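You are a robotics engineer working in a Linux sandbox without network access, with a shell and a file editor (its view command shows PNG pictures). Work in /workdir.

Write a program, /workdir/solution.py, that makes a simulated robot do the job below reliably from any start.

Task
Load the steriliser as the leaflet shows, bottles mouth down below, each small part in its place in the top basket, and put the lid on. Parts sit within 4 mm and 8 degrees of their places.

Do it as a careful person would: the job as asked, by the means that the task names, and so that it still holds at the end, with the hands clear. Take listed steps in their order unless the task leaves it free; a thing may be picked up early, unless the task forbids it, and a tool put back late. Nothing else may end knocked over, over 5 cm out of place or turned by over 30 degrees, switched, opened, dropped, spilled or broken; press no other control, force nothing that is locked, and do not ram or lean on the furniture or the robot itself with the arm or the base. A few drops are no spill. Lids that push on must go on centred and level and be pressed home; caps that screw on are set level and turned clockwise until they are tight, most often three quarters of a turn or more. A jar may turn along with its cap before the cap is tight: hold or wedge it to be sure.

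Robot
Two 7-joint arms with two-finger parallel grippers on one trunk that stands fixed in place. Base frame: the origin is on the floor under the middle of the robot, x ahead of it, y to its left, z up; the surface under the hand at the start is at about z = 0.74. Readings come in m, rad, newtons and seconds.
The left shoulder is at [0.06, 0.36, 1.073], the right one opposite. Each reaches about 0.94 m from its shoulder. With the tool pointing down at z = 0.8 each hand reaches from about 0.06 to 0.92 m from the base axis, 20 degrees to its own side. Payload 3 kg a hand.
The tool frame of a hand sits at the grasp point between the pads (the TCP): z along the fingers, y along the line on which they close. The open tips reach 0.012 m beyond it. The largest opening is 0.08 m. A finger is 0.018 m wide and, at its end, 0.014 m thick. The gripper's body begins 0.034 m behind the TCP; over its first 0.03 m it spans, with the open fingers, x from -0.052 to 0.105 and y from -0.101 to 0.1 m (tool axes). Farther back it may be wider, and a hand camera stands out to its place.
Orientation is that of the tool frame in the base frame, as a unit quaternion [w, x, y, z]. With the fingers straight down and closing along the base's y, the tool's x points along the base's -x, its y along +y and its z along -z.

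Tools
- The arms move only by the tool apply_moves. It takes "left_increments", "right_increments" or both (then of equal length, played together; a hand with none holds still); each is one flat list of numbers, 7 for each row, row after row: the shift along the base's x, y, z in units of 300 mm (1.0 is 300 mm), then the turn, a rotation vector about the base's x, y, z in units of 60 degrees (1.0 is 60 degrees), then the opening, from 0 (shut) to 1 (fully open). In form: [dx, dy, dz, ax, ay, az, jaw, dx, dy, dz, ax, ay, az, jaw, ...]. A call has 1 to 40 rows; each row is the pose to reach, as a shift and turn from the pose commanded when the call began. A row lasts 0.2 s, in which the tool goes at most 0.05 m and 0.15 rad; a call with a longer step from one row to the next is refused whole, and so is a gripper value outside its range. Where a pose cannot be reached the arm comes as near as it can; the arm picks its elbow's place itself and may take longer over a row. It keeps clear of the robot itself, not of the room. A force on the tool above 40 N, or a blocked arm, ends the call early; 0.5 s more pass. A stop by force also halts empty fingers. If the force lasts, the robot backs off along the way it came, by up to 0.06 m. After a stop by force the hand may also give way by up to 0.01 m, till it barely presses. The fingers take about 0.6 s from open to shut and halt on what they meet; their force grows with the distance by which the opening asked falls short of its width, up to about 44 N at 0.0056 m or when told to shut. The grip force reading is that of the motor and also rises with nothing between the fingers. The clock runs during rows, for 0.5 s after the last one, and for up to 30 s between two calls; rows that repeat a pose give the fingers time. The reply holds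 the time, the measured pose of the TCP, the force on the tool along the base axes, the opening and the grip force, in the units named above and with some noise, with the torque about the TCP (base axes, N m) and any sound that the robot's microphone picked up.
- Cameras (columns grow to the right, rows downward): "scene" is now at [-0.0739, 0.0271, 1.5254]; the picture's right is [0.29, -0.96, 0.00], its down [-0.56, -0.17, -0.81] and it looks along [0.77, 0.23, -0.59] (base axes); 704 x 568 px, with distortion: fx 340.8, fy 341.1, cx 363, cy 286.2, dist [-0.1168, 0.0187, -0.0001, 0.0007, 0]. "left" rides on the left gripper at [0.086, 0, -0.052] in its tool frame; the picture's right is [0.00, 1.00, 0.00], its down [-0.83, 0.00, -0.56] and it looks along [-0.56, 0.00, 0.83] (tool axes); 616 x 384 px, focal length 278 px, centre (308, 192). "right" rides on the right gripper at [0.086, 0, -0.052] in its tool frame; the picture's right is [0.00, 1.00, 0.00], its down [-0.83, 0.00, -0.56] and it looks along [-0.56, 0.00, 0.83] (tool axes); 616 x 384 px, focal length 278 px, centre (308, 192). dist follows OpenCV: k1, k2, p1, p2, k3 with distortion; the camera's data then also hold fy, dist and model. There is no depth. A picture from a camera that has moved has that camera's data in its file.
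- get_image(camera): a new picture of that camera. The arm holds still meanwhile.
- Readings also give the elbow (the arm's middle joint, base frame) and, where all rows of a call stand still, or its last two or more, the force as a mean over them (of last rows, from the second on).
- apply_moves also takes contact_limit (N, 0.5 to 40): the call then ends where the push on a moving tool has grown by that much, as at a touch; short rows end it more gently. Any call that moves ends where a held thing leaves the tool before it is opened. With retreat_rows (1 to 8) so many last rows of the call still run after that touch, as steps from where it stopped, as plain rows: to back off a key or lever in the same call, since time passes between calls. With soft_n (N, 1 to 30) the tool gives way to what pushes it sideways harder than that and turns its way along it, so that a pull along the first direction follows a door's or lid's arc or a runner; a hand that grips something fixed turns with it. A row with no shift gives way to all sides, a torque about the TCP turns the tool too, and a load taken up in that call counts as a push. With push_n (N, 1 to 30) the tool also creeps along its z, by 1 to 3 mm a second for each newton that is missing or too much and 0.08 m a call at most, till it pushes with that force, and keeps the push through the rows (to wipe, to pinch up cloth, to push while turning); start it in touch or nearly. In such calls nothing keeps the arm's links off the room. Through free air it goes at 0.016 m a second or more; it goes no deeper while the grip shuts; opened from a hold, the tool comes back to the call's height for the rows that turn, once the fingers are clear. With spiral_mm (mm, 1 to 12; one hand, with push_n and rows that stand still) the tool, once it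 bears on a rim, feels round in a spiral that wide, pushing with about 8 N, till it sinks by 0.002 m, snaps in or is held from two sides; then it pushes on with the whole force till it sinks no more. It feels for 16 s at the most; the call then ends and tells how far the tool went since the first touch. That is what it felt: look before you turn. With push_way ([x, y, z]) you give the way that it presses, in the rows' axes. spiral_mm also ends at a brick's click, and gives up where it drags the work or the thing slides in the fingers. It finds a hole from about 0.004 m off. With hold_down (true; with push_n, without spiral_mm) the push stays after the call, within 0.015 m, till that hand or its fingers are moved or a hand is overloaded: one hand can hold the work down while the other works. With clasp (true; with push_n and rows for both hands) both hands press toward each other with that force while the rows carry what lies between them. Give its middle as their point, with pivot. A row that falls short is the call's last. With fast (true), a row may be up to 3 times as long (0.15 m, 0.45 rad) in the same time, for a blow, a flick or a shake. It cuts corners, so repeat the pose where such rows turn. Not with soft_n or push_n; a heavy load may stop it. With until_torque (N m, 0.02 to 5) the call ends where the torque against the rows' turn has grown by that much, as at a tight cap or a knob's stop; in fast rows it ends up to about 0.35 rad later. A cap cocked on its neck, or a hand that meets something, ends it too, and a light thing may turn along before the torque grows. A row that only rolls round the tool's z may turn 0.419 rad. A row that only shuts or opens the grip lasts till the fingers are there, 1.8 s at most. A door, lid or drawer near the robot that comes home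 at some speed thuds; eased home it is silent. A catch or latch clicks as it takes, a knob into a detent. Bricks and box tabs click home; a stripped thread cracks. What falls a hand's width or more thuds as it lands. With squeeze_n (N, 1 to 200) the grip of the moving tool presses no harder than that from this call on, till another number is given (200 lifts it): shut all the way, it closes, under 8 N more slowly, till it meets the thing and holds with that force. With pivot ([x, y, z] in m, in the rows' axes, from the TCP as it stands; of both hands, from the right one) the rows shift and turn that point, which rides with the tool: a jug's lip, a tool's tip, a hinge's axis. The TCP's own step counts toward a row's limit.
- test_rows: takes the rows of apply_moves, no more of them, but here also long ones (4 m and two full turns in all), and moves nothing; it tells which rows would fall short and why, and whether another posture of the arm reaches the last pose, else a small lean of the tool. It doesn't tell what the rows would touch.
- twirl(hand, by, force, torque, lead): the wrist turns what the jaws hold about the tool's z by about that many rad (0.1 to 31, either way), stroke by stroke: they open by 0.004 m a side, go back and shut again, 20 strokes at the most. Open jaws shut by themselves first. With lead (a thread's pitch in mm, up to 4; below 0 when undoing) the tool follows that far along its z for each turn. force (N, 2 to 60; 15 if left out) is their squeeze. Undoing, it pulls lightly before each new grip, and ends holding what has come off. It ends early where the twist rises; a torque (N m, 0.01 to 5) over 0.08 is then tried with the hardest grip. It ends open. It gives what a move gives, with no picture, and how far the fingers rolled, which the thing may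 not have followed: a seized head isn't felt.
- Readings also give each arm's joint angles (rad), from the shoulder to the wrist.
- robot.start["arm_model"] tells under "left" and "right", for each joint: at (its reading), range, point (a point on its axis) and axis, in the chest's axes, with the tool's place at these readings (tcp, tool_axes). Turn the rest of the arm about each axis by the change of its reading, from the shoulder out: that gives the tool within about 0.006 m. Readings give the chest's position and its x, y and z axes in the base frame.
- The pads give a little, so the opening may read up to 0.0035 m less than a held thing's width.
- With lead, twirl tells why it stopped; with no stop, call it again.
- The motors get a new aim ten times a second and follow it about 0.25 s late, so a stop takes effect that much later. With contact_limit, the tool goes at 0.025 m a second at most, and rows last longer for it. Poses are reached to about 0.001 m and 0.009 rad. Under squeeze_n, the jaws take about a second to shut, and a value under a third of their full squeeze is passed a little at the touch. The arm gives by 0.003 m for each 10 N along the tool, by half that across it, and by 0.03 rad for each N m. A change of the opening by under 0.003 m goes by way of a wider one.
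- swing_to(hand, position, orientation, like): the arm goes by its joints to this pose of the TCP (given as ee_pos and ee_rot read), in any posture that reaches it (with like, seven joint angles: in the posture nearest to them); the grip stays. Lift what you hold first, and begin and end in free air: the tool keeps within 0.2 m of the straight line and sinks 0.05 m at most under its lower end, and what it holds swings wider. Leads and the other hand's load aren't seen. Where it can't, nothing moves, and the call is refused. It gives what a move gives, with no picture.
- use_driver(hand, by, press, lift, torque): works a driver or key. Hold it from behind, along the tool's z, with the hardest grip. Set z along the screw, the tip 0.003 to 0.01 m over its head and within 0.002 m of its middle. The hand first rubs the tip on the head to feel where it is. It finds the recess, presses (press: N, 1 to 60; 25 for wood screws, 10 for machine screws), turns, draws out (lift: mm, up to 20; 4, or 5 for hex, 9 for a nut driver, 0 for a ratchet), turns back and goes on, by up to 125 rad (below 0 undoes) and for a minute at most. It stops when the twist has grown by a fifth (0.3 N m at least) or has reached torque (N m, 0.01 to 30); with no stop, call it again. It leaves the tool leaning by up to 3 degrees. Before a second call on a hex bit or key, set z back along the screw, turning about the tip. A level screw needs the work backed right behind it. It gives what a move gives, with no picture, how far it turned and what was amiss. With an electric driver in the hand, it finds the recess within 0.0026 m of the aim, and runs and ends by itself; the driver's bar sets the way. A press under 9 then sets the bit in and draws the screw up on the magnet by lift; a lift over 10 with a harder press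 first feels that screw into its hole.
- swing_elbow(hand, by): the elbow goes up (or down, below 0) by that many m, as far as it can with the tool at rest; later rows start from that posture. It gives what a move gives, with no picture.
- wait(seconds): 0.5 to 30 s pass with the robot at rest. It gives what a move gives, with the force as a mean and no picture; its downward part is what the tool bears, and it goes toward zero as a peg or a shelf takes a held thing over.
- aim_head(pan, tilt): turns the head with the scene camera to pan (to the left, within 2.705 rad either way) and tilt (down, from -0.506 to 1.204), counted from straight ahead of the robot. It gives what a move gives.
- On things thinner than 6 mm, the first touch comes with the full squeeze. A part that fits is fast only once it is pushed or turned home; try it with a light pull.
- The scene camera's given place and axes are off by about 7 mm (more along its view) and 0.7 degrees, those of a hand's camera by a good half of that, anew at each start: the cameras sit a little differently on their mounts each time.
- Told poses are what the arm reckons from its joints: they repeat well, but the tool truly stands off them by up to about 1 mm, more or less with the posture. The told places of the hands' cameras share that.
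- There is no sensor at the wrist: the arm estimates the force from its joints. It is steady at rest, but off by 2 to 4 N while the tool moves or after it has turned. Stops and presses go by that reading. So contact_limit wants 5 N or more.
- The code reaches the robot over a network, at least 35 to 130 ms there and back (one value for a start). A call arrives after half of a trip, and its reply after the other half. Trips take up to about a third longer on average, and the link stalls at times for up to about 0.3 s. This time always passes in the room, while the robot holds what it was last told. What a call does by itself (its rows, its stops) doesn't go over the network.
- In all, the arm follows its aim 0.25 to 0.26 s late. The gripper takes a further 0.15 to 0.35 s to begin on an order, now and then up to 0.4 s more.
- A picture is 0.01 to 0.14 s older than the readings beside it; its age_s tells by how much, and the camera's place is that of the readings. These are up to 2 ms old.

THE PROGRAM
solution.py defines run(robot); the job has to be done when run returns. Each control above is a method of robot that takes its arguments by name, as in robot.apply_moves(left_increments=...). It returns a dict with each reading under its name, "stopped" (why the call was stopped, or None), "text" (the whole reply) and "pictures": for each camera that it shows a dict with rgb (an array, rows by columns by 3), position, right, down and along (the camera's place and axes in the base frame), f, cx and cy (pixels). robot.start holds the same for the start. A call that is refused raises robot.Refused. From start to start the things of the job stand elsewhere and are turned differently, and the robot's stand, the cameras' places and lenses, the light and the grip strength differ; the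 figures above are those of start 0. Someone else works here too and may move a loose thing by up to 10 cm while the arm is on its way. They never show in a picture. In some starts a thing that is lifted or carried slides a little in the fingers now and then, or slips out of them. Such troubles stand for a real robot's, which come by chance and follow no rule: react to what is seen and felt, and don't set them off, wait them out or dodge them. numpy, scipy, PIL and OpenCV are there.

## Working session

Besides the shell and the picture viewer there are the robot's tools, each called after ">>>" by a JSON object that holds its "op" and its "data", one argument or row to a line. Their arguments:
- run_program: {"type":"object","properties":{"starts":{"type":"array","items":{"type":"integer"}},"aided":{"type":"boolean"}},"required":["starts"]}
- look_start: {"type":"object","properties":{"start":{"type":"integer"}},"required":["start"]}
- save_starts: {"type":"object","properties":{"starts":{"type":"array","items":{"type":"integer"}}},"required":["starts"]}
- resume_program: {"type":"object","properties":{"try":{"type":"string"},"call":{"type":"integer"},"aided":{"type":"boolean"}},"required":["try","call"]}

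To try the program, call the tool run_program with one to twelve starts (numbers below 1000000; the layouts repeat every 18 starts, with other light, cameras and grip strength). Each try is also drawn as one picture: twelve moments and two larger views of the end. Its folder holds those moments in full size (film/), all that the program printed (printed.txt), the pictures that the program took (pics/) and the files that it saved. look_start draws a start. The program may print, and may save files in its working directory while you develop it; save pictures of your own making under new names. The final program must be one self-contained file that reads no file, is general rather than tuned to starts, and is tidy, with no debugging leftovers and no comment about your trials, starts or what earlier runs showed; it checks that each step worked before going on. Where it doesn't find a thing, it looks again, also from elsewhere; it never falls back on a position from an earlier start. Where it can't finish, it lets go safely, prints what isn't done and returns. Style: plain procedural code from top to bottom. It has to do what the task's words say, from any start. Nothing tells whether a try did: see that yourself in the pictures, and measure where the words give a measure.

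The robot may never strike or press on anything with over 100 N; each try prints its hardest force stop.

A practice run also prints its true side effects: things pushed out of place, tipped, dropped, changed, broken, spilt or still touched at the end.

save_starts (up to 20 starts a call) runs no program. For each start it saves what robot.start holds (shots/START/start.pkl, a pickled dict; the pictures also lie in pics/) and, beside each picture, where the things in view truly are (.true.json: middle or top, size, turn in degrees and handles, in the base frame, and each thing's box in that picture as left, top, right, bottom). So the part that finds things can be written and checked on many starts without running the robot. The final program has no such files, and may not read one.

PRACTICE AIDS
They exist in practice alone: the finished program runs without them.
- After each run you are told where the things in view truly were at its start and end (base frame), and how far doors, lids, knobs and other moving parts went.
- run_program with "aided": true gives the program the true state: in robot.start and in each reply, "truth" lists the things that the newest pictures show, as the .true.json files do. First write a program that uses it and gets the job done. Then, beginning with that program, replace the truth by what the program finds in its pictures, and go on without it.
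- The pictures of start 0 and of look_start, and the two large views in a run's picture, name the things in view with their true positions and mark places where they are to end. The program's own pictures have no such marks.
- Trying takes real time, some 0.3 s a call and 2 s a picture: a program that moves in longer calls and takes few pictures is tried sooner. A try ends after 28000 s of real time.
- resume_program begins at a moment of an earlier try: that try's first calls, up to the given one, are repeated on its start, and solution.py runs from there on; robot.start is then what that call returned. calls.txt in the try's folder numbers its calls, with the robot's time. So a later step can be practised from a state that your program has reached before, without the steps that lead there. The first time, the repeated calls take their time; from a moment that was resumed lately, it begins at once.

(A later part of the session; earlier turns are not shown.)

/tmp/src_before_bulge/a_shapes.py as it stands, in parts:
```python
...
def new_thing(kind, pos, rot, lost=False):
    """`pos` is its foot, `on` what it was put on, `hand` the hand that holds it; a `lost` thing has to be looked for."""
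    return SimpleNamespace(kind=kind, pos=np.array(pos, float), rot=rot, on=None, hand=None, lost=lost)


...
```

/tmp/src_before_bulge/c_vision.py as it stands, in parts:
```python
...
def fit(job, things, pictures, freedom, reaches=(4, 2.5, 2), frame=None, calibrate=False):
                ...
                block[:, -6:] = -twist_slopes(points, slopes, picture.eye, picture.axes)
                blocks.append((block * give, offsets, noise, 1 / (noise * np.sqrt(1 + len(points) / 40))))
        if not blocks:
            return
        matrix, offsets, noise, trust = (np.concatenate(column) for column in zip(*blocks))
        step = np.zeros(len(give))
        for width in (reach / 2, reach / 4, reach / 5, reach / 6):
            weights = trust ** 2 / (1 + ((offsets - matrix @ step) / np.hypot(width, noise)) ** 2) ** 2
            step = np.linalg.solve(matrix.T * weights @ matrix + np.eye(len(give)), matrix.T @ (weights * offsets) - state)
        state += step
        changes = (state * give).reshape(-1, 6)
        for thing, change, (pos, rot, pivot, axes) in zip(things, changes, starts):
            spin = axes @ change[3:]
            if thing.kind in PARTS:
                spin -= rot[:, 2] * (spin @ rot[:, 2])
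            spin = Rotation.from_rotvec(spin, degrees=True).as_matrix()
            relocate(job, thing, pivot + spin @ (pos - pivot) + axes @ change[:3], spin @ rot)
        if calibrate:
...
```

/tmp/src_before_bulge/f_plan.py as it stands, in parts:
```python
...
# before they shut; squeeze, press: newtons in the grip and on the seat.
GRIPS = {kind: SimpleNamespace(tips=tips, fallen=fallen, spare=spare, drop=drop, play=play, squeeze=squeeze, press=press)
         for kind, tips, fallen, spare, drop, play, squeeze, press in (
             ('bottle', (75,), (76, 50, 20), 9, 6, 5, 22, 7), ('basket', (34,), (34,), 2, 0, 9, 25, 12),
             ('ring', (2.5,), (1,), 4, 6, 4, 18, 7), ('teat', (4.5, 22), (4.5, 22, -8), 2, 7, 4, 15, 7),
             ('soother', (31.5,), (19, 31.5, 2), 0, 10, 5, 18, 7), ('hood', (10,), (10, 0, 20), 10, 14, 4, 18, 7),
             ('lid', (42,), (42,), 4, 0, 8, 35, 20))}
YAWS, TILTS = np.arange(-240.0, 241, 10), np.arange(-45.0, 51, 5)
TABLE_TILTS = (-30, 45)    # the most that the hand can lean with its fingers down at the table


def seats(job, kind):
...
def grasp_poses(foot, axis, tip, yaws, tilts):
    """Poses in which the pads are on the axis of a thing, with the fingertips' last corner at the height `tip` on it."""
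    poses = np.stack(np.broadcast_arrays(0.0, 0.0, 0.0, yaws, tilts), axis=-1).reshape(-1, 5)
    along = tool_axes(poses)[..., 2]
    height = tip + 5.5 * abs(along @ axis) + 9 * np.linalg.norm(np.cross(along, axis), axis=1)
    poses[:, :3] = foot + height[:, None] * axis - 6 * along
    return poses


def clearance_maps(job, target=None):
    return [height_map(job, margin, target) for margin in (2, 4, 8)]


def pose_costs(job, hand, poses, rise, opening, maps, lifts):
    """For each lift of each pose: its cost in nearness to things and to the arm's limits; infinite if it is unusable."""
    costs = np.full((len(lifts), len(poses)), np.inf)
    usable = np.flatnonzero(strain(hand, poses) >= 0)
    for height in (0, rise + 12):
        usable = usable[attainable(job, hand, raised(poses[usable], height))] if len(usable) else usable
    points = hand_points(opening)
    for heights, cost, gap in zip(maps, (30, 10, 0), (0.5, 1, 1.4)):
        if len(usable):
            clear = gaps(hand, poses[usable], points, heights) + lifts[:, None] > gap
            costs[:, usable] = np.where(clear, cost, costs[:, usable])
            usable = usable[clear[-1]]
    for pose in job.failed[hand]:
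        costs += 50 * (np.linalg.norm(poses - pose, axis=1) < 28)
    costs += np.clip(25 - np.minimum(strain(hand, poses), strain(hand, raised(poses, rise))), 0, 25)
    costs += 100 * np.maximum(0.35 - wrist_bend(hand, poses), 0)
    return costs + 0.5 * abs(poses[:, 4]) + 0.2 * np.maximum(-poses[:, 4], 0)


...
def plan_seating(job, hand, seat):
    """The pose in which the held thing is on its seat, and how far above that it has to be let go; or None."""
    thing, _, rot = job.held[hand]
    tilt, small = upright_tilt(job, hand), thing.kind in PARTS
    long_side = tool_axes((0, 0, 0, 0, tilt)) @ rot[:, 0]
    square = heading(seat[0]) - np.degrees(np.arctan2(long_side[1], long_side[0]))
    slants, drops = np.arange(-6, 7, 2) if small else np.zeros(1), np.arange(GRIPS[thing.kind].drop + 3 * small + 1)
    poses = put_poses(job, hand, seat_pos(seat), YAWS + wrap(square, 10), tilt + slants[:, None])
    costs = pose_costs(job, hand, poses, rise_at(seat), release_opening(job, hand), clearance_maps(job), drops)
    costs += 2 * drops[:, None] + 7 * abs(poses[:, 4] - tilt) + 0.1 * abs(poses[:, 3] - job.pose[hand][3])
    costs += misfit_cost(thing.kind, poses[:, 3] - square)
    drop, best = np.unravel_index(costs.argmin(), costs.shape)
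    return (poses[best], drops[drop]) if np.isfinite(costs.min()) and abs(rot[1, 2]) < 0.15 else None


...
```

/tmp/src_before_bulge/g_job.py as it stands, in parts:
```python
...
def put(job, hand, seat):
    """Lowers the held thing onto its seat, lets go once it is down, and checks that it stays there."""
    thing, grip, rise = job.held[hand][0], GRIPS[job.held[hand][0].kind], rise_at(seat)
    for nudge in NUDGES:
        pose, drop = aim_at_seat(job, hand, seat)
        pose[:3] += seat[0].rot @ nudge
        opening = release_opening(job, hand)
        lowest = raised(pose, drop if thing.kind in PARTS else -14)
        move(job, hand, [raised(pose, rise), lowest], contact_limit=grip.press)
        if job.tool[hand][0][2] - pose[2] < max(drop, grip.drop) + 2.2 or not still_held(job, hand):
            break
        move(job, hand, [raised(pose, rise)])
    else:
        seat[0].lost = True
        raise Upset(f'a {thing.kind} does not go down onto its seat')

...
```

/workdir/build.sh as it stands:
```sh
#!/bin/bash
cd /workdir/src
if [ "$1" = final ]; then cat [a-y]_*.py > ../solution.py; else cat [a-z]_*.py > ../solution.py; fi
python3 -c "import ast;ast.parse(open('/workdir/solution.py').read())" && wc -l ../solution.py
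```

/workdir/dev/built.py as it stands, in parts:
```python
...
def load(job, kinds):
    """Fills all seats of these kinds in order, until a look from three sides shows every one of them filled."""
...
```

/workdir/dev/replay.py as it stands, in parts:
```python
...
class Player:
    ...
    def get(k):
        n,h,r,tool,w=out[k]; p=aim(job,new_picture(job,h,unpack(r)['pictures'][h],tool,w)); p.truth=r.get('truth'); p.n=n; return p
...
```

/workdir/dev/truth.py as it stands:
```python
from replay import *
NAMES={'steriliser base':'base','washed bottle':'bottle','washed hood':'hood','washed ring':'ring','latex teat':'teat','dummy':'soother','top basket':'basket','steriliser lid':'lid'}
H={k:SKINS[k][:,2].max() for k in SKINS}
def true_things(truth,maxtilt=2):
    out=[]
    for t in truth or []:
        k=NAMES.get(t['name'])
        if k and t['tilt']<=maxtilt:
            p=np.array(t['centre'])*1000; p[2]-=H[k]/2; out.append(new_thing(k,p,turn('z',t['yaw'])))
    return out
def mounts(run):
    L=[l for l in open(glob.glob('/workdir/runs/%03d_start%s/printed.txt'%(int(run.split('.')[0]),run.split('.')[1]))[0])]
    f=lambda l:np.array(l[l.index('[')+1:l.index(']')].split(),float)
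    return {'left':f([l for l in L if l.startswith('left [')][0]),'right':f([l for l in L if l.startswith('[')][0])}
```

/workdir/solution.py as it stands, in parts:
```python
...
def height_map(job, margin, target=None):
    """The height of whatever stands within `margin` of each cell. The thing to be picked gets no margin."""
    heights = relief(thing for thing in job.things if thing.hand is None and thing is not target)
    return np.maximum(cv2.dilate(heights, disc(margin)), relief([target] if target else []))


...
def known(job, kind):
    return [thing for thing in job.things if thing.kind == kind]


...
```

View /workdir/runs/020_start141/film.png

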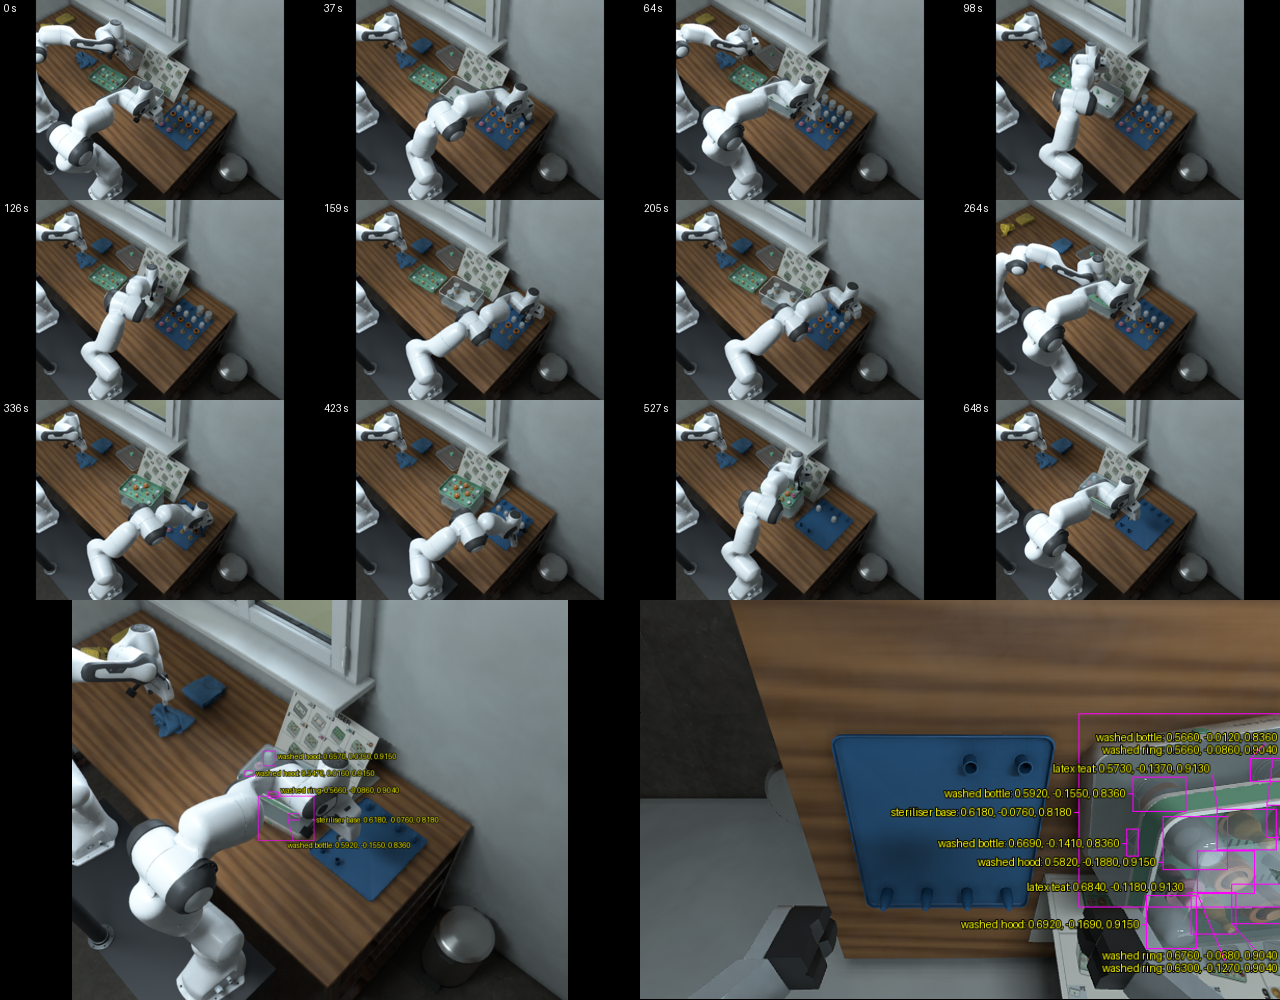

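```bash
cd /workdir && cat dev/odd.py; grep -av "^ *$" runs/020_start141/printed.txt | sed -n 1,200p | cut -c1-230 | grep -a -n -A8 "^basket\|^lid\|^ring" | head -90; grep -a LOOK runs/020_start141/printed.txt
```

```text
import sys,re,glob,os
from truth import *
def verdict(d):
    """last true pose of everything that is up in the steriliser, against the seats"""
    if not os.path.exists(d+'/log.pkl'): return
    st,log=pickle.load(open(d+'/log.pkl','rb')); seen=[]
    for n,(name,kw,r) in enumerate(log):
        if name=='get_image':
            for t in r.get('truth') or []:
                k=NAMES.get(t['name'])
                if k: seen.append((n+1,k,np.array(t['centre'])*1000,t['tilt'],t['yaw']))
    if not seen: return
    last=lambda k:([(0,k,np.zeros(3))]+[s for s in seen if s[1]==k])[-1]
    b=last('base'); out=[]
    for k,(own,spots) in SEATS.items():
        o=b; z=740
        if own=='basket':
            z=889.5; o=last('basket') if last('basket')[2][2]>900 and last('basket')[2][2]<921 else b
        row=[]
        for sp in spots:
            p=np.r_[o[2][:2],z]+turn('z',o[4])@sp+UP*H[k]/2
            c=[s for s in seen if s[1]==k and np.linalg.norm(s[2]-p)<20]
            if not c: row.append('?'); continue
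            s=c[-1]; e=s[2]-p; bad=np.linalg.norm(e)>3.2 or s[3]>5
            row.append(('!' if bad else '')+'%.1f/%.0f/%.0f'%(np.linalg.norm(e[:2]),e[2],s[3])+('/y%.0f@%d'%(wrap(s[4]-o[4],180),s[0]) if k in('basket','lid') else '/y%.0f'%wrap(s[4]-o[4],180) if k=='soother' else ''))
        out.append(k[:2]+' '+' '.join(row))
    print('  TRUE',' | '.join(out))
for d in sorted(glob.glob('/workdir/runs/%03d_*'%int(sys.argv[1]))):
    if len(sys.argv)>2 and d.split('start')[-1] not in sys.argv[2].split(','): continue
    print('==',d.split('/')[-1]); head=''; nfind=0
    for l in open(d+'/printed.txt'):
        l=l.rstrip()
        if not l: continue
        v=re.findall(r'\[([^\]]*)\]',l); f=lambda s:max(abs(float(x)) for x in s.split())
        if ' cost ' in l:
            head=l
            if int(l.split('lean')[1].split()[0])>3: print(l[:150]); head=''
            continue
        odd=not l.startswith(('   track','   in hand','   let go','LOOK','left [','[','survey','FIND','The ster'))
        if l.startswith('FIND'): nfind+=1; odd=nfind>4 or 'lost' in l
        if l.startswith(('   in hand','   track')):
            sc=float(re.search(r' (-?\d\.\d\d)',l).group(1)); odd=sc<0.58 or f(v[0])>4 or f(v[1])>7
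        if l.startswith('   let go'): odd='drop' not in l or abs(float(v[0].split()[2])-float(l.split('drop')[1].split()[0]))>5
        if l.startswith('LOOK'):
            w=[m for m in re.findall(r'(\w\w) ([\d.]+)/(-?[\d.]+)/([\d.]+)',l) if float(m[1])>2.6 or abs(float(m[2]))>2 or float(m[3])>5]
            if w: print('LOOK',w)
        if l.startswith('calls'): head=''
        if odd:
            if head: print(head[:150]); head=''
            print(l[:190])
    verdict(d)
53:basket left [598. 313. 740.] lean 0 [0. 0.] cost 0 tip 34+0 yaw 0 tilt 0 w 21 cpu 0.4
54-   track1 basket 0.87 [ 0.3 -0.3 -0.1] [0.2 0.  0. ]
55-   in hand basket 0.82 [ 0.   0.1 -0.4] [-0.1  0.2 -0. ]
56-   let go [ 0.1 -0.1  0.4] drop 0 yaw 2 tilt -0
57-   track1 basket 0.83 [-0.3  0.2  0.4] [ 0.2  0.  -0.3]
58-   track3 basket 0.80 [ 0.9 -0.   0.3] [-0.1 -0.   0.1]
59-LOOK [618. -76. 860.] cpu 1 ba 0.7/0.6/0.0 bo 0.9/-0.4/0.3 bo 0.8/0.1/0.5 bo 0.3/-0.3/1.3 bo 1.5/-0.0/0.3
60:ring right [ 701. -455.  744.] lean 0 [ 0. 56.] cost 12 tip 2.5+0 yaw -20 tilt 0 w 42 cpu 0.7
61-   track1 ring 0.81 [-0.6  0.5  0.5] [-0.  -0.1  0. ]
62-   in hand ring 0.76 [ 0.4  0.4 -0.6] [-0.5 -1.2  0. ]
63-   track1 basket 0.76 [ 0.4 -0.1 -0.1] [-0. -0. -0.]
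64-   let go [ 1.2 -0.4  0.9] drop 0 yaw -20 tilt 1
65-   track1 ring 0.78 [0.6 0.1 0.2] [-0.  -0.1  0. ]
66:ring right [ 701. -383.  744.] lean 0 [-52.   0.] cost 5 tip 2.5+0 yaw 50 tilt 0 w 42 cpu 0.7
67-   track1 ring 0.74 [-0.7  0.3  0.4] [ 0. -0.  0.]
68-   in hand ring 0.74 [-0.   0.1 -0.5] [ 0.6 -1.6 -0. ]
69-   track1 basket 0.81 [-0.6  0.2  0.1] [ 0. -0.  0.]
70-   let go [ 1.2 -0.   0.9] drop 0 yaw 70 tilt 1
71-   track1 ring 0.77 [0.2 0.4 0.1] [ 0.1 -0.1  0. ]
72:ring right [ 701. -527.  744.] lean 0 [52.  0.] cost 11 tip 2.5+0 yaw 60 tilt 0 w 42 cpu 0.5
73-   track1 ring 0.75 [-1.   0.2  0.1] [ 0.1 -0.  -0. ]
74-   in hand ring 0.75 [ 0.4 -0.1 -0.9] [ 0.4 -1.4 -0. ]
75-   track1 basket 0.76 [ 0.1 -0.2  0. ] [-0.   0.  -0.1]
76-   let go [ 1.4 -0.1  1. ] drop 0 yaw 70 tilt 1
77-   track1 ring 0.74 [0.1 0.7 0.1] [ 0.1 -0.   0. ]
78:ring right [ 701. -311.  744.] lean 0 [  0. -56.] cost 34 tip 2.5+2 yaw -40 tilt 10 w 42 cpu 0.4
79-   track1 ring 0.81 [-0.9  0.5  0.1] [-0.1 -0.1 -0. ]
80-   in hand ring 0.67 [ 0.5  0.6 -0.3] [ 0.2 -0.2  0. ]
81-   track1 basket 0.81 [ 0.3  0.2 -0.3] [0.  0.  0.1]
82-   let go [1.3 0.1 6. ] drop 5 yaw -10 tilt 10
83-   track1 ring 0.82 [ 0.6 -0.1  0.3] [-0.  -0.1 -0. ]
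84-teat right [ 637. -383.  744.] lean 0 [-52.  56.] cost 13 tip 4.5+0 yaw 50 tilt 0 w 23 cpu 1.7
85-   track1 teat 0.76 [-1.   0.3 -0.2] [ 0. -0.  0.]
86-   in hand teat 0.72 [ 0.7  0.7 -0.4] [ 0.2  0.2 -0. ]
--
160:lid left [907. 348. 740.] lean 0 [0. 0.] cost 56 tip 42+0 yaw -160 tilt 35 w 34 cpu 0.3
161-   track1 lid 0.83 [ 0.5  0.9 -0.2] [0.  0.  0.4]
162-   in hand lid 0.85 [-0.8 -0.7 -0.1] [0.  0.  0.1]
163-   track1 basket 0.86 [-1.4  0.2 -0.3] [-0.1 -0.  -0.1]
164-   let go [ 0.4 -0.6 -1.2] drop 0 yaw -142 tilt 35
165-   track1 lid 0.80 [-0.3 -0.  -0.7] [ 0.1 -0.   0.2]
166-   track3 lid 0.72 [ 0.9 -0.2  0.9] [ 0.  -0.2  0.1]
167-LOOK [618. -76. 860.] cpu 1 ba 0.7/0.2/0.1 li 1.6/0.2/0.3 bo 0.9/-0.4/0.3 bo 0.8/0.1/0.5 bo 0.3/-0.3/1.3 bo 1.5/-0.0/0.3 ri 2.0/-0.0/0.5 ri 2.5/0.1/0.9 ri 2.3/0.0/0.4 ri 1.4/0.1/0.6 te 1.1/-0.2/0.2 te 0.6/-0.3/0.3 te 0.8/-0.3/0.6 
168-The steriliser is loaded and its lid is on.
LOOK [ 807. -494.  819.] cpu 18 bo 0.8/0.4/0.1 bo 0.9/0.5/0.1 bo 0.6/0.5/0.0
LOOK [619. -76. 860.] cpu 1 bo 0.9/-0.4/0.3 bo 0.8/0.1/0.5 bo 0.3/-0.3/1.3 bo 1.5/-0.0/0.3
LOOK [618. -76. 860.] cpu 1 ba 0.7/0.6/0.0 bo 0.9/-0.4/0.3 bo 0.8/0.1/0.5 bo 0.3/-0.3/1.3 bo 1.5/-0.0/0.3
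LOOK [618. -76. 860.] cpu 1 ba 0.9/0.5/0.1 bo 0.9/-0.4/0.3 bo 0.8/0.1/0.5 bo 0.3/-0.3/1.3 bo 1.5/-0.0/0.3 ri 2.0/-0.0/0.5 ri 2.5/0.1/0.9 ri 2.3/0.0/0.3 ri 1.4/0.1/0.5 te 1.1/-0.2/0.2 te 0.6/-0.3/0.3 te 0.8/-0.3/0.6 te 0.5/-0.2/0.7 so 0.9/0.4/5.5 so 0.9/-0.6/0.6 ho 0.9/0.0/1.9 ho 1.2/0.5/1.1 ho 0.6/0.7/0.3 ho 1.3/0.4/0.5
LOOK [618. -76. 860.] cpu 1 ba 0.7/0.2/0.1 li 1.6/0.2/0.3 bo 0.9/-0.4/0.3 bo 0.8/0.1/0.5 bo 0.3/-0.3/1.3 bo 1.5/-0.0/0.3 ri 2.0/-0.0/0.5 ri 2.5/0.1/0.9 ri 2.3/0.0/0.4 ri 1.4/0.1/0.6 te 1.1/-0.2/0.2 te 0.6/-0.3/0.3 te 0.8/-0.3/0.6 te 0.5/-0.2/0.8 so 0.9/0.4/5.5 so 0.8/-0.6/0.6 ho 0.9/0.0/1.9 ho 1.2/0.5/1.2 ho 0.6/0.7/0.4 ho 1.2/0.4/0.5
```

```bash
cd /workdir && cat dev/truth.py | head -30; grep -ah "let go \[" runs/020_start*/printed.txt runs/016_start*/printed.txt | sed 's/.*\[\(.*\)\].*/\1/' | python3 -c "
import sys,numpy as np
a=np.array([[float(x) for x in l.split()] for l in sys.stdin]); a=a[abs(a).max(1)<20]
print(len(a),a.mean(0),a.std(0),np.percentile(np.linalg.norm(a[:,:2],axis=1),[50,90,100]))"
cat > dev/t41.py <<'E'
import sys,glob,pickle,numpy as np
from scipy.spatial.transform import Rotation
# lag (measured - commanded) at the hover and after the descent
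for d in sorted(glob.glob('/workdir/runs/%03d_*'%int(sys.argv[1]))):
    st,log=pickle.load(open(d+'/log.pkl','rb'))
    cmd={h:1000*np.array(st[h+'_ee_pos']) for h in('left','right')}; prev={h:np.zeros(3) for h in cmd}; out=[]
    for n,(name,kw,r) in enumerate(log):
        if name!='apply_moves': continue
        h='left' if 'left_increments' in kw else 'right'
        rows=np.array(kw[h+'_increments']).reshape(-1,7); c=cmd[h]+300*rows[-1,:3]; m=1000*np.array(r[h+'_ee_pos'])
        if kw.get('contact_limit')==7 and h=='right': out.append((prev[h][:2].round(1).tolist(),(m-c)[:2].round(1).tolist(),bool(r['stopped'])))
        cmd[h]=m if r['stopped'] else c; prev[h]=m-cmd[h]
    print(d.split('/')[-1]); print(*out,sep='\n')
    break
E
python3 dev/t41.py 20
```

```text
from replay import *
NAMES={'steriliser base':'base','washed bottle':'bottle','washed hood':'hood','washed ring':'ring','latex teat':'teat','dummy':'soother','top basket':'basket','steriliser lid':'lid'}
H={k:SKINS[k][:,2].max() for k in SKINS}
def true_things(truth,maxtilt=2):
    out=[]
    for t in truth or []:
        k=NAMES.get(t['name'])
        if k and t['tilt']<=maxtilt:
            p=np.array(t['centre'])*1000; p[2]-=H[k]/2; out.append(new_thing(k,p,turn('z',t['yaw'])))
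    return out
def mounts(run):
    L=[l for l in open(glob.glob('/workdir/runs/%03d_start%s/printed.txt'%(int(run.split('.')[0]),run.split('.')[1]))[0])]
    f=lambda l:np.array(l[l.index('[')+1:l.index(']')].split(),float)
    return {'left':f([l for l in L if l.startswith('left [')][0]),'right':f([l for l in L if l.startswith('[')][0])}
281 [-0.05338078 -0.12811388  3.11530249] [0.4271035  0.43978279 5.34840389] [0.5        0.92195445 2.41867732]
020_start127
([-0.1, 0.1], [0.4, -0.2], False)
([-0.6, 0.1], [0.1, -0.2], False)
([-0.0, 0.6], [0.0, 0.3], False)
([-0.1, 0.4], [0.1, 0.2], False)
([-0.0, 0.0], [-0.1, 0.2], False)
([0.2, 0.1], [-0.1, 0.3], False)
([0.3, 0.4], [-0.2, 0.9], False)
([-0.3, -0.1], [0.1, 0.0], False)
([-0.5, 0.9], [-0.4, 0.5], False)
([-0.2, 0.8], [-0.3, 0.3], False)
([-0.6, 0.4], [-0.2, 0.2], False)
([-0.2, 0.8], [-0.6, 0.5], False)
([-0.3, 0.3], [-0.2, 0.0], True)
([0.0, 0.6], [-0.0, 0.4], False)
([0.4, -0.1], [-0.3, -0.0], False)
([-0.1, 0.3], [-0.1, 0.4], False)
([-0.0, 0.6], [0.3, -0.1], False)
([0.2, 0.4], [-0.1, -0.1], False)
([0.1, 0.5], [-0.3, 0.3], False)
([-0.8, 0.1], [0.1, -0.1], False)
```

```bash
cd /workdir && sed -i "s/'\/workdir\/runs\/%03d_\*'%int(sys.argv\[1\])/'\/workdir\/runs\/%03d_start%s'%(int(sys.argv[1]),sys.argv[2])/" dev/t41.py && python3 dev/t41.py 20 141; grep -ah "TRUE" /dev/null; for r in 15 16 20; do python3 dev/odd.py $r | grep TRUE | cut -c1-200; done
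```

```text
020_start141
([-0.5, 0.1], [-0.3, 0.3], False)
([-0.1, -0.4], [-0.4, -0.2], False)
([-0.8, -0.2], [-0.4, 0.1], False)
([1.3, -0.0], [1.1, -0.4], False)
([1.3, 0.2], [1.2, -0.5], False)
([1.7, 0.2], [1.1, -0.0], False)
([1.1, 0.1], [1.4, -0.1], False)
([1.4, -0.1], [1.4, 0.0], False)
([1.4, -0.5], [1.0, 0.1], False)
([1.0, -0.3], [1.0, -0.2], False)
([0.6, 0.0], [1.0, -0.1], False)
([0.9, -0.2], [0.5, -0.1], False)
([1.0, -0.0], [0.6, -0.1], False)
([1.2, -0.5], [0.8, -0.3], False)
([0.3, -0.2], [1.1, -0.5], False)
([1.0, -0.4], [0.6, -0.0], False)
([0.7, -0.0], [1.2, -0.0], False)
([0.6, -0.8], [0.7, 0.2], False)
  TRUE bo 0.5/0/0 0.4/0/0 0.6/0/0 1.4/0/0 | ba ? | ri 0.5/1/0 0.9/1/0 1.5/1/0 1.6/1/0 | te 2.4/1/0 ? 2.3/1/0 2.3/1/0 | so ? ? | ho 1.1/0/0 1.3/0/0 1.6/0/0 1.1/0/0 | li ?
  TRUE bo 1.3/0/0 1.5/0/0 0.2/0/0 0.7/0/0 | ba ? | ri 0.3/1/0 0.7/1/0 1.1/1/0 1.1/1/0 | te 1.1/1/0 ? 0.9/1/0 0.6/1/0 | so ? ? | ho 0.6/0/0 0.9/0/0 1.3/0/0 0.6/0/0 | li ?
  TRUE bo 1.0/0/0 0.9/0/0 1.9/0/0 0.6/0/0 | ba ? | ri 0.3/1/0 0.3/1/0 1.4/1/0 0.8/1/0 | te ? 0.4/1/0 0.7/1/0 0.4/1/0 | so ? ? | ho 2.0/0/0 2.2/0/0 2.2/0/0 1.2/0/0 | li ?
  TRUE bo 0.4/0/0 0.9/0/0 0.3/0/0 0.7/0/0 | ba ? | ri 0.9/1/0 1.2/1/0 0.4/1/0 1.7/1/0 | te ? 0.7/1/0 1.6/1/0 1.2/1/0 | so ? ? | ho 1.2/0/0 1.0/0/0 1.6/0/0 1.1/0/0 | li ?
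  TRUE bo 0.7/0/0 1.4/0/0 0.2/0/0 0.6/0/0 | ba ? | ri 1.4/1/0 0.8/1/0 0.7/1/0 0.7/1/0 | te 0.9/1/0 ? 2.0/1/0 0.5/1/0 | so ? ? | ho 1.5/0/0 1.4/0/0 1.1/0/0 1.0/0/0 | li ?
  TRUE bo 1.1/0/0 1.0/0/0 1.0/0/0 1.5/0/0 | ba ? | ri 1.0/1/0 0.2/1/0 0.9/1/0 0.9/1/0 | te ? 0.5/1/0 0.5/1/0 1.1/1/0 | so ? ? | ho 1.6/0/0 1.7/0/0 1.3/0/0 1.9/0/0 | li ?
  TRUE bo 0.6/0/0 1.6/0/0 1.9/0/0 0.5/0/0 | ba ? | ri 1.4/1/0 1.5/1/0 2.0/1/0 0.8/1/0 | te 1.3/1/0 0.8/1/0 0.7/1/0 ? | so ? ? | ho !3.4/0/0 2.0/0/0 2.2/0/0 1.2/0/0 | li ?
  TRUE bo 0.7/0/0 1.2/0/0 1.1/0/0 0.5/0/0 | ba ? | ri 0.6/1/0 0.9/1/0 0.3/1/0 1.2/1/0 | te 0.9/1/0 ? 0.5/1/0 0.9/1/0 | so ? ? | ho 1.6/0/0 0.7/0/0 0.9/0/0 1.5/0/0 | li ?
  TRUE bo 1.3/0/0 1.0/0/0 1.1/0/0 0.9/0/0 | ba ? | ri 0.6/1/0 1.5/1/0 1.3/1/0 1.5/1/0 | te 1.9/1/0 2.0/1/0 1.6/1/0 0.6/1/0 | so ? 1.1/1/0/y0 | ho 2.4/0/0 2.2/0/0 1.0/0/0 1.2/0/0 | li ?
  TRUE bo 1.4/0/0 0.6/0/0 0.5/0/0 0.7/0/0 | ba ? | ri 0.8/1/0 0.3/1/0 0.8/1/0 0.6/1/0 | te 0.4/1/0 ? 0.4/1/0 1.0/1/0 | so ? ? | ho 1.1/0/0 2.2/0/0 0.9/0/0 1.3/0/0 | li ?
  TRUE bo 1.4/0/0 1.2/0/0 0.2/0/0 1.1/0/0 | ba ? | ri 1.3/1/0 1.1/1/0 0.7/1/0 0.7/1/0 | te ? 0.1/1/0 0.9/1/0 0.5/1/0 | so ? ? | ho 1.1/0/0 0.2/0/0 1.9/0/0 1.2/0/0 | li ?
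  TRUE bo 0.8/0/0 0.8/0/0 0.3/0/0 0.7/0/0 | ba ? | ri 0.5/1/0 0.6/1/0 0.7/1/0 1.3/1/0 | te 0.2/1/0 ? 1.4/1/0 2.2/1/0 | so ? ? | ho 1.7/0/0 1.7/0/0 1.1/0/0 0.6/0/0 | li ?
  TRUE bo 0.3/0/0 1.3/0/0 0.5/0/0 1.2/0/0 | ba ? | ri 0.8/1/0 1.2/1/0 0.6/1/0 1.6/1/0 | te ? 1.0/1/0 0.7/1/0 0.8/1/0 | so ? ? | ho 1.1/0/0 0.8/0/0 1.2/0/0 0.1/0/0 | li ?
  TRUE bo 1.0/0/0 0.2/0/0 0.9/0/0 0.1/0/0 | ba ? | ri 0.8/1/0 1.2/1/0 1.4/1/0 1.5/1/0 | te ? 1.4/1/0 1.9/1/0 0.5/1/0 | so ? ? | ho 1.8/0/0 0.9/0/0 2.1/0/0 1.9/0/0 | li ?
  TRUE bo 0.3/0/0 1.4/0/0 0.5/0/0 0.8/0/0 | ba ? | ri 1.3/1/0 0.9/1/0 2.9/1/0 0.2/1/0 | te ? 1.5/1/0 1.8/1/0 0.7/1/0 | so ? ? | ho ? ? ? ? | li ?
  TRUE bo 0.4/0/0 0.4/0/0 0.4/0/0 0.8/0/0 | ba ? | ri 1.0/1/0 0.1/1/0 1.0/1/0 0.0/1/0 | te 1.5/1/0 ? 1.5/1/0 1.1/1/0 | so ? ? | ho 2.0/0/0 1.0/0/0 1.1/0/0 0.2/0/0 | li ?
  TRUE bo 0.5/0/0 0.7/0/0 0.3/0/0 0.5/0/0 | ba ? | ri 0.8/1/0 1.2/1/0 0.7/1/0 1.6/1/0 | te 1.2/1/0 ? 1.7/1/0 1.1/1/0 | so ? ? | ho 1.4/0/0 1.1/0/0 1.3/0/0 0.9/0/0 | li ?
  TRUE bo 0.6/0/0 0.7/0/0 1.1/0/0 0.9/0/0 | ba ? | ri 1.4/1/0 1.5/1/0 2.0/1/0 0.8/1/0 | te 2.7/1/0 1.6/1/0 ? 1.6/1/0 | so ? ? | ho 2.0/0/0 1.3/0/0 0.9/0/0 1.2/0/0 | li ?
  TRUE bo 0.1/0/0 0.2/0/0 1.5/0/0 1.4/0/0 | ba ? | ri 2.0/1/0 3.0/1/0 !3.2/1/0 !3.3/1/0 | te ? 2.1/1/0 1.1/1/0 1.9/1/0 | so ? ? | ho 2.3/0/0 2.2/0/0 1.1/0/0 0.8/0/0 | li ?
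```

```bash
cd /workdir && python3 - <<'E'
import re
p='src/g_job.py'; s=open(p).read()
old="""        pose[:3] += seat[0].rot @ nudge
"""
new="""        pose[:3] += seat[0].rot @ nudge
        pose[:2] += job.pose[hand][:2] - job.tool[hand][0][:2]    # the arm stands a little off its aim
"""
assert old in s
open(p,'w').write(s.replace(old,new))
E
./build.sh final; awk 'length>120{print FILENAME": "FNR": "length}' src/[a-y]_*.py; grep -n -B3 -A2 "^# -----" solution.py | cut -c1-130; python3 -m pyflakes solution.py; python3 -m pycodestyle --max-line-length=120 solution.py
```

```text
1460 ../solution.py
src/a_shapes.py: 128: 121
src/c_vision.py: 221: 123
src/f_plan.py: 19: 121
src/f_plan.py: 63: 121
src/f_plan.py: 76: 121
23-    """The job cannot be finished; the message says why."""
24-
25-
26:# ---------------------------------------------------------------------------------------------------- shapes
27-
28-def turn(axes, angles):
--
219-    return table[~hidden(thing.pos + lifted @ thing.rot.T, eye, [thing, *others])]
220-
221-
222:# -------------------------------------------------------------------------------------------------- the hands
223-
224-SIDES = {'left': 1, 'right': -1}
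--
310-    level = unit(np.cross(UP, wrists(hand, poses) - SHOULDERS[hand]))
311-    return (np.cross(tool_axes(poses)[..., 2], forearms(hand, poses)) * level).sum(1)
312-
313:# ----------------------------------------------------------------------------------------------------- vision
314-
315-# Each colour is a stretch in the plane (log red/green, log blue/green), from pale to deep.
--
589-        relocate(job, thing, before.pos, before.rot)
590-    return score >= SEEN
591-
592:# ---------------------------------------------------------------------------------------------------- clearance
593-
594-MAP_CORNER, MAP_SIZE, CELL = np.array([100.0, -900.0]), (520, 900), 2.0
--
687-    return None
688-
689-
690:# ------------------------------------------------------------------------------------------------------- moving
691-
692-PARKED = {'left': np.array([500.0, 450, 1070, 0, 5]), 'right': np.array([500.0, -400, 1070, 0, 5])}
--
818-    return [picture for picture in pictures if picture is not None]
819-
820-
821:# ------------------------------------------------------------------------------------------------------ finding
822-
823-# Stretches of the table to look over, one after the other, for a thing that is not where it was last.
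--
1003-    take_stock(job)
1004-
1005-
1006:# ----------------------------------------------------------------------------------------------------- planning
1007-
1008-# For each kind, in the leaflet's order: what it goes on, and where its foot belongs in that thing's frame.
--
1241-    return [option[1:] for option in sorted(options, key=lambda option: option[0])]
1242-
1243-
1244:# ------------------------------------------------------------------------------------------------------ the job
1245-
1246-# Where else to try, along and across the steriliser, when a thing comes to rest too high on its seat.
python3.13: No module named pyflakes
python3.13: No module named pycodestyle
```

```bash
cd /workdir && python3 - <<'E'
def sub(p,old,new):
    s=open(p).read(); assert s.count(old)==1,(p,old); open(p,'w').write(s.replace(old,new))
sub('src/a_shapes.py','''a `lost` thing has to be looked for."""''','''a `lost` thing must be sought."""''')
sub('src/c_vision.py','''            step = np.linalg.solve(matrix.T * weights @ matrix + np.eye(len(give)), matrix.T @ (weights * offsets) - state)
''','''            weighted = matrix.T * weights
            step = np.linalg.solve(weighted @ matrix + np.eye(len(give)), weighted @ offsets - state)
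''')
sub('src/f_plan.py','''GRIPS = {kind: SimpleNamespace(tips=tips, fallen=fallen, spare=spare, drop=drop, play=play, squeeze=squeeze, press=press)
         for kind, tips, fallen, spare, drop, play, squeeze, press in (
             ('bottle', (75,), (76, 50, 20), 9, 6, 5, 22, 7), ('basket', (34,), (34,), 2, 0, 9, 25, 12),
             ('ring', (2.5,), (1,), 4, 6, 4, 18, 7), ('teat', (4.5, 22), (4.5, 22, -8), 2, 7, 4, 15, 7),
             ('soother', (31.5,), (19, 31.5, 2), 0, 10, 5, 18, 7), ('hood', (10,), (10, 0, 20), 10, 14, 4, 18, 7),
             ('lid', (42,), (42,), 4, 0, 8, 35, 20))}
''','''GRIPS = {
    'bottle': SimpleNamespace(tips=(75,), fallen=(76, 50, 20), spare=9, drop=6, play=5, squeeze=22, press=7),
    'basket': SimpleNamespace(tips=(34,), fallen=(34,), spare=2, drop=0, play=9, squeeze=25, press=12),
    'ring': SimpleNamespace(tips=(2.5,), fallen=(1,), spare=4, drop=6, play=4, squeeze=18, press=7),
    'teat': SimpleNamespace(tips=(4.5, 22), fallen=(4.5, 22, -8), spare=2, drop=7, play=4, squeeze=15, press=7),
    'soother': SimpleNamespace(tips=(31.5,), fallen=(19, 31.5, 2), spare=0, drop=10, play=5, squeeze=18, press=7),
    'hood': SimpleNamespace(tips=(10,), fallen=(10, 0, 20), spare=10, drop=14, play=4, squeeze=18, press=7),
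    'lid': SimpleNamespace(tips=(42,), fallen=(42,), spare=4, drop=0, play=8, squeeze=35, press=20),
}
''')
sub('src/f_plan.py','''"""Poses in which the pads are on the axis of a thing, with the fingertips' last corner at the height `tip` on it."""''','''"""Poses with the pads on the axis of a thing, and the fingertips' last corner at the height `tip` on it."""''')
sub('src/f_plan.py','''"""For each lift of each pose: its cost in nearness to things and to the arm's limits; infinite if it is unusable."""''','''"""For each lift of each pose: its cost in nearness to things and to the arm's limits; infinite if unusable."""''')
for p in ('src/c_vision.py','src/d_motion.py'):
    s=open(p).read(); open(p,'w').write('\n\n'+s.lstrip('\n'))
import re,glob
for p in glob.glob('src/[a-y]_*.py'):
    s=open(p).read()
    s=re.sub(r'^# -+ (.*)$',lambda m:'# '+'-'*(117-len(m.group(1)))+' '+m.group(1),s,flags=re.M)
    open(p,'w').write(s)
E
./build.sh final; awk 'length>120{print FILENAME": "FNR": "length}' solution.py; grep -n "^# -----" solution.py
python3 - <<'E'
import ast,collections
src=open('/workdir/solution.py').read(); t=ast.parse(src)
names=collections.Counter(n.id for n in ast.walk(t) if isinstance(n,ast.Name) and isinstance(n.ctx,ast.Load))
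top=[n.name for n in t.body if isinstance(n,(ast.FunctionDef,ast.ClassDef))]+[x.id for n in t.body if isinstance(n,ast.Assign) for tg in n.targets for x in ast.walk(tg) if isinstance(x,ast.Name)]
print('unused top-level',[n for n in top if not names[n]])
for f in ast.walk(t):
    if isinstance(f,ast.FunctionDef):
        loads={n.id for n in ast.walk(f) if isinstance(n,ast.Name) and isinstance(n.ctx,ast.Load)}
        stores={n.id for n in ast.walk(f) if isinstance(n,ast.Name) and isinstance(n.ctx,ast.Store)}|{a.arg for a in f.args.args}
        u=stores-loads-{'_'}
        if u: print(f.name,u)
E
```

```text
1466 ../solution.py
26:# --------------------------------------------------------------------------------------------------------------- shapes
222:# ------------------------------------------------------------------------------------------------------------ the hands
314:# --------------------------------------------------------------------------------------------------------------- vision
595:# ------------------------------------------------------------------------------------------------------------ clearance
693:# --------------------------------------------------------------------------------------------------------------- moving
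824:# -------------------------------------------------------------------------------------------------------------- finding
1009:# ------------------------------------------------------------------------------------------------------------- planning
1250:# -------------------------------------------------------------------------------------------------------------- the job
unused top-level ['run']
plan_setting_down {'thing'}
```

```bash
cd /workdir && python3 - <<'E'
p='src/f_plan.py'; s=open(p).read()
old='''    thing, _, rot = job.held[hand]
    mat, maps, surroundings = known(job, 'mat')[0], clearance_maps(job), height_map(job, 40)
'''
new='''    mat, rot = known(job, 'mat')[0], job.held[hand][2]
    maps, surroundings = clearance_maps(job), height_map(job, 40)
'''
assert s.count(old)==1; open(p,'w').write(s.replace(old,new))
E
./build.sh final; grep -n -i "truth\|debug\|pickle\|open(" solution.py; mkdir -p /workdir/backup && cp solution.py backup/final_v1.py && cp -r src backup/src_v1
```

```text
1466 ../solution.py
```

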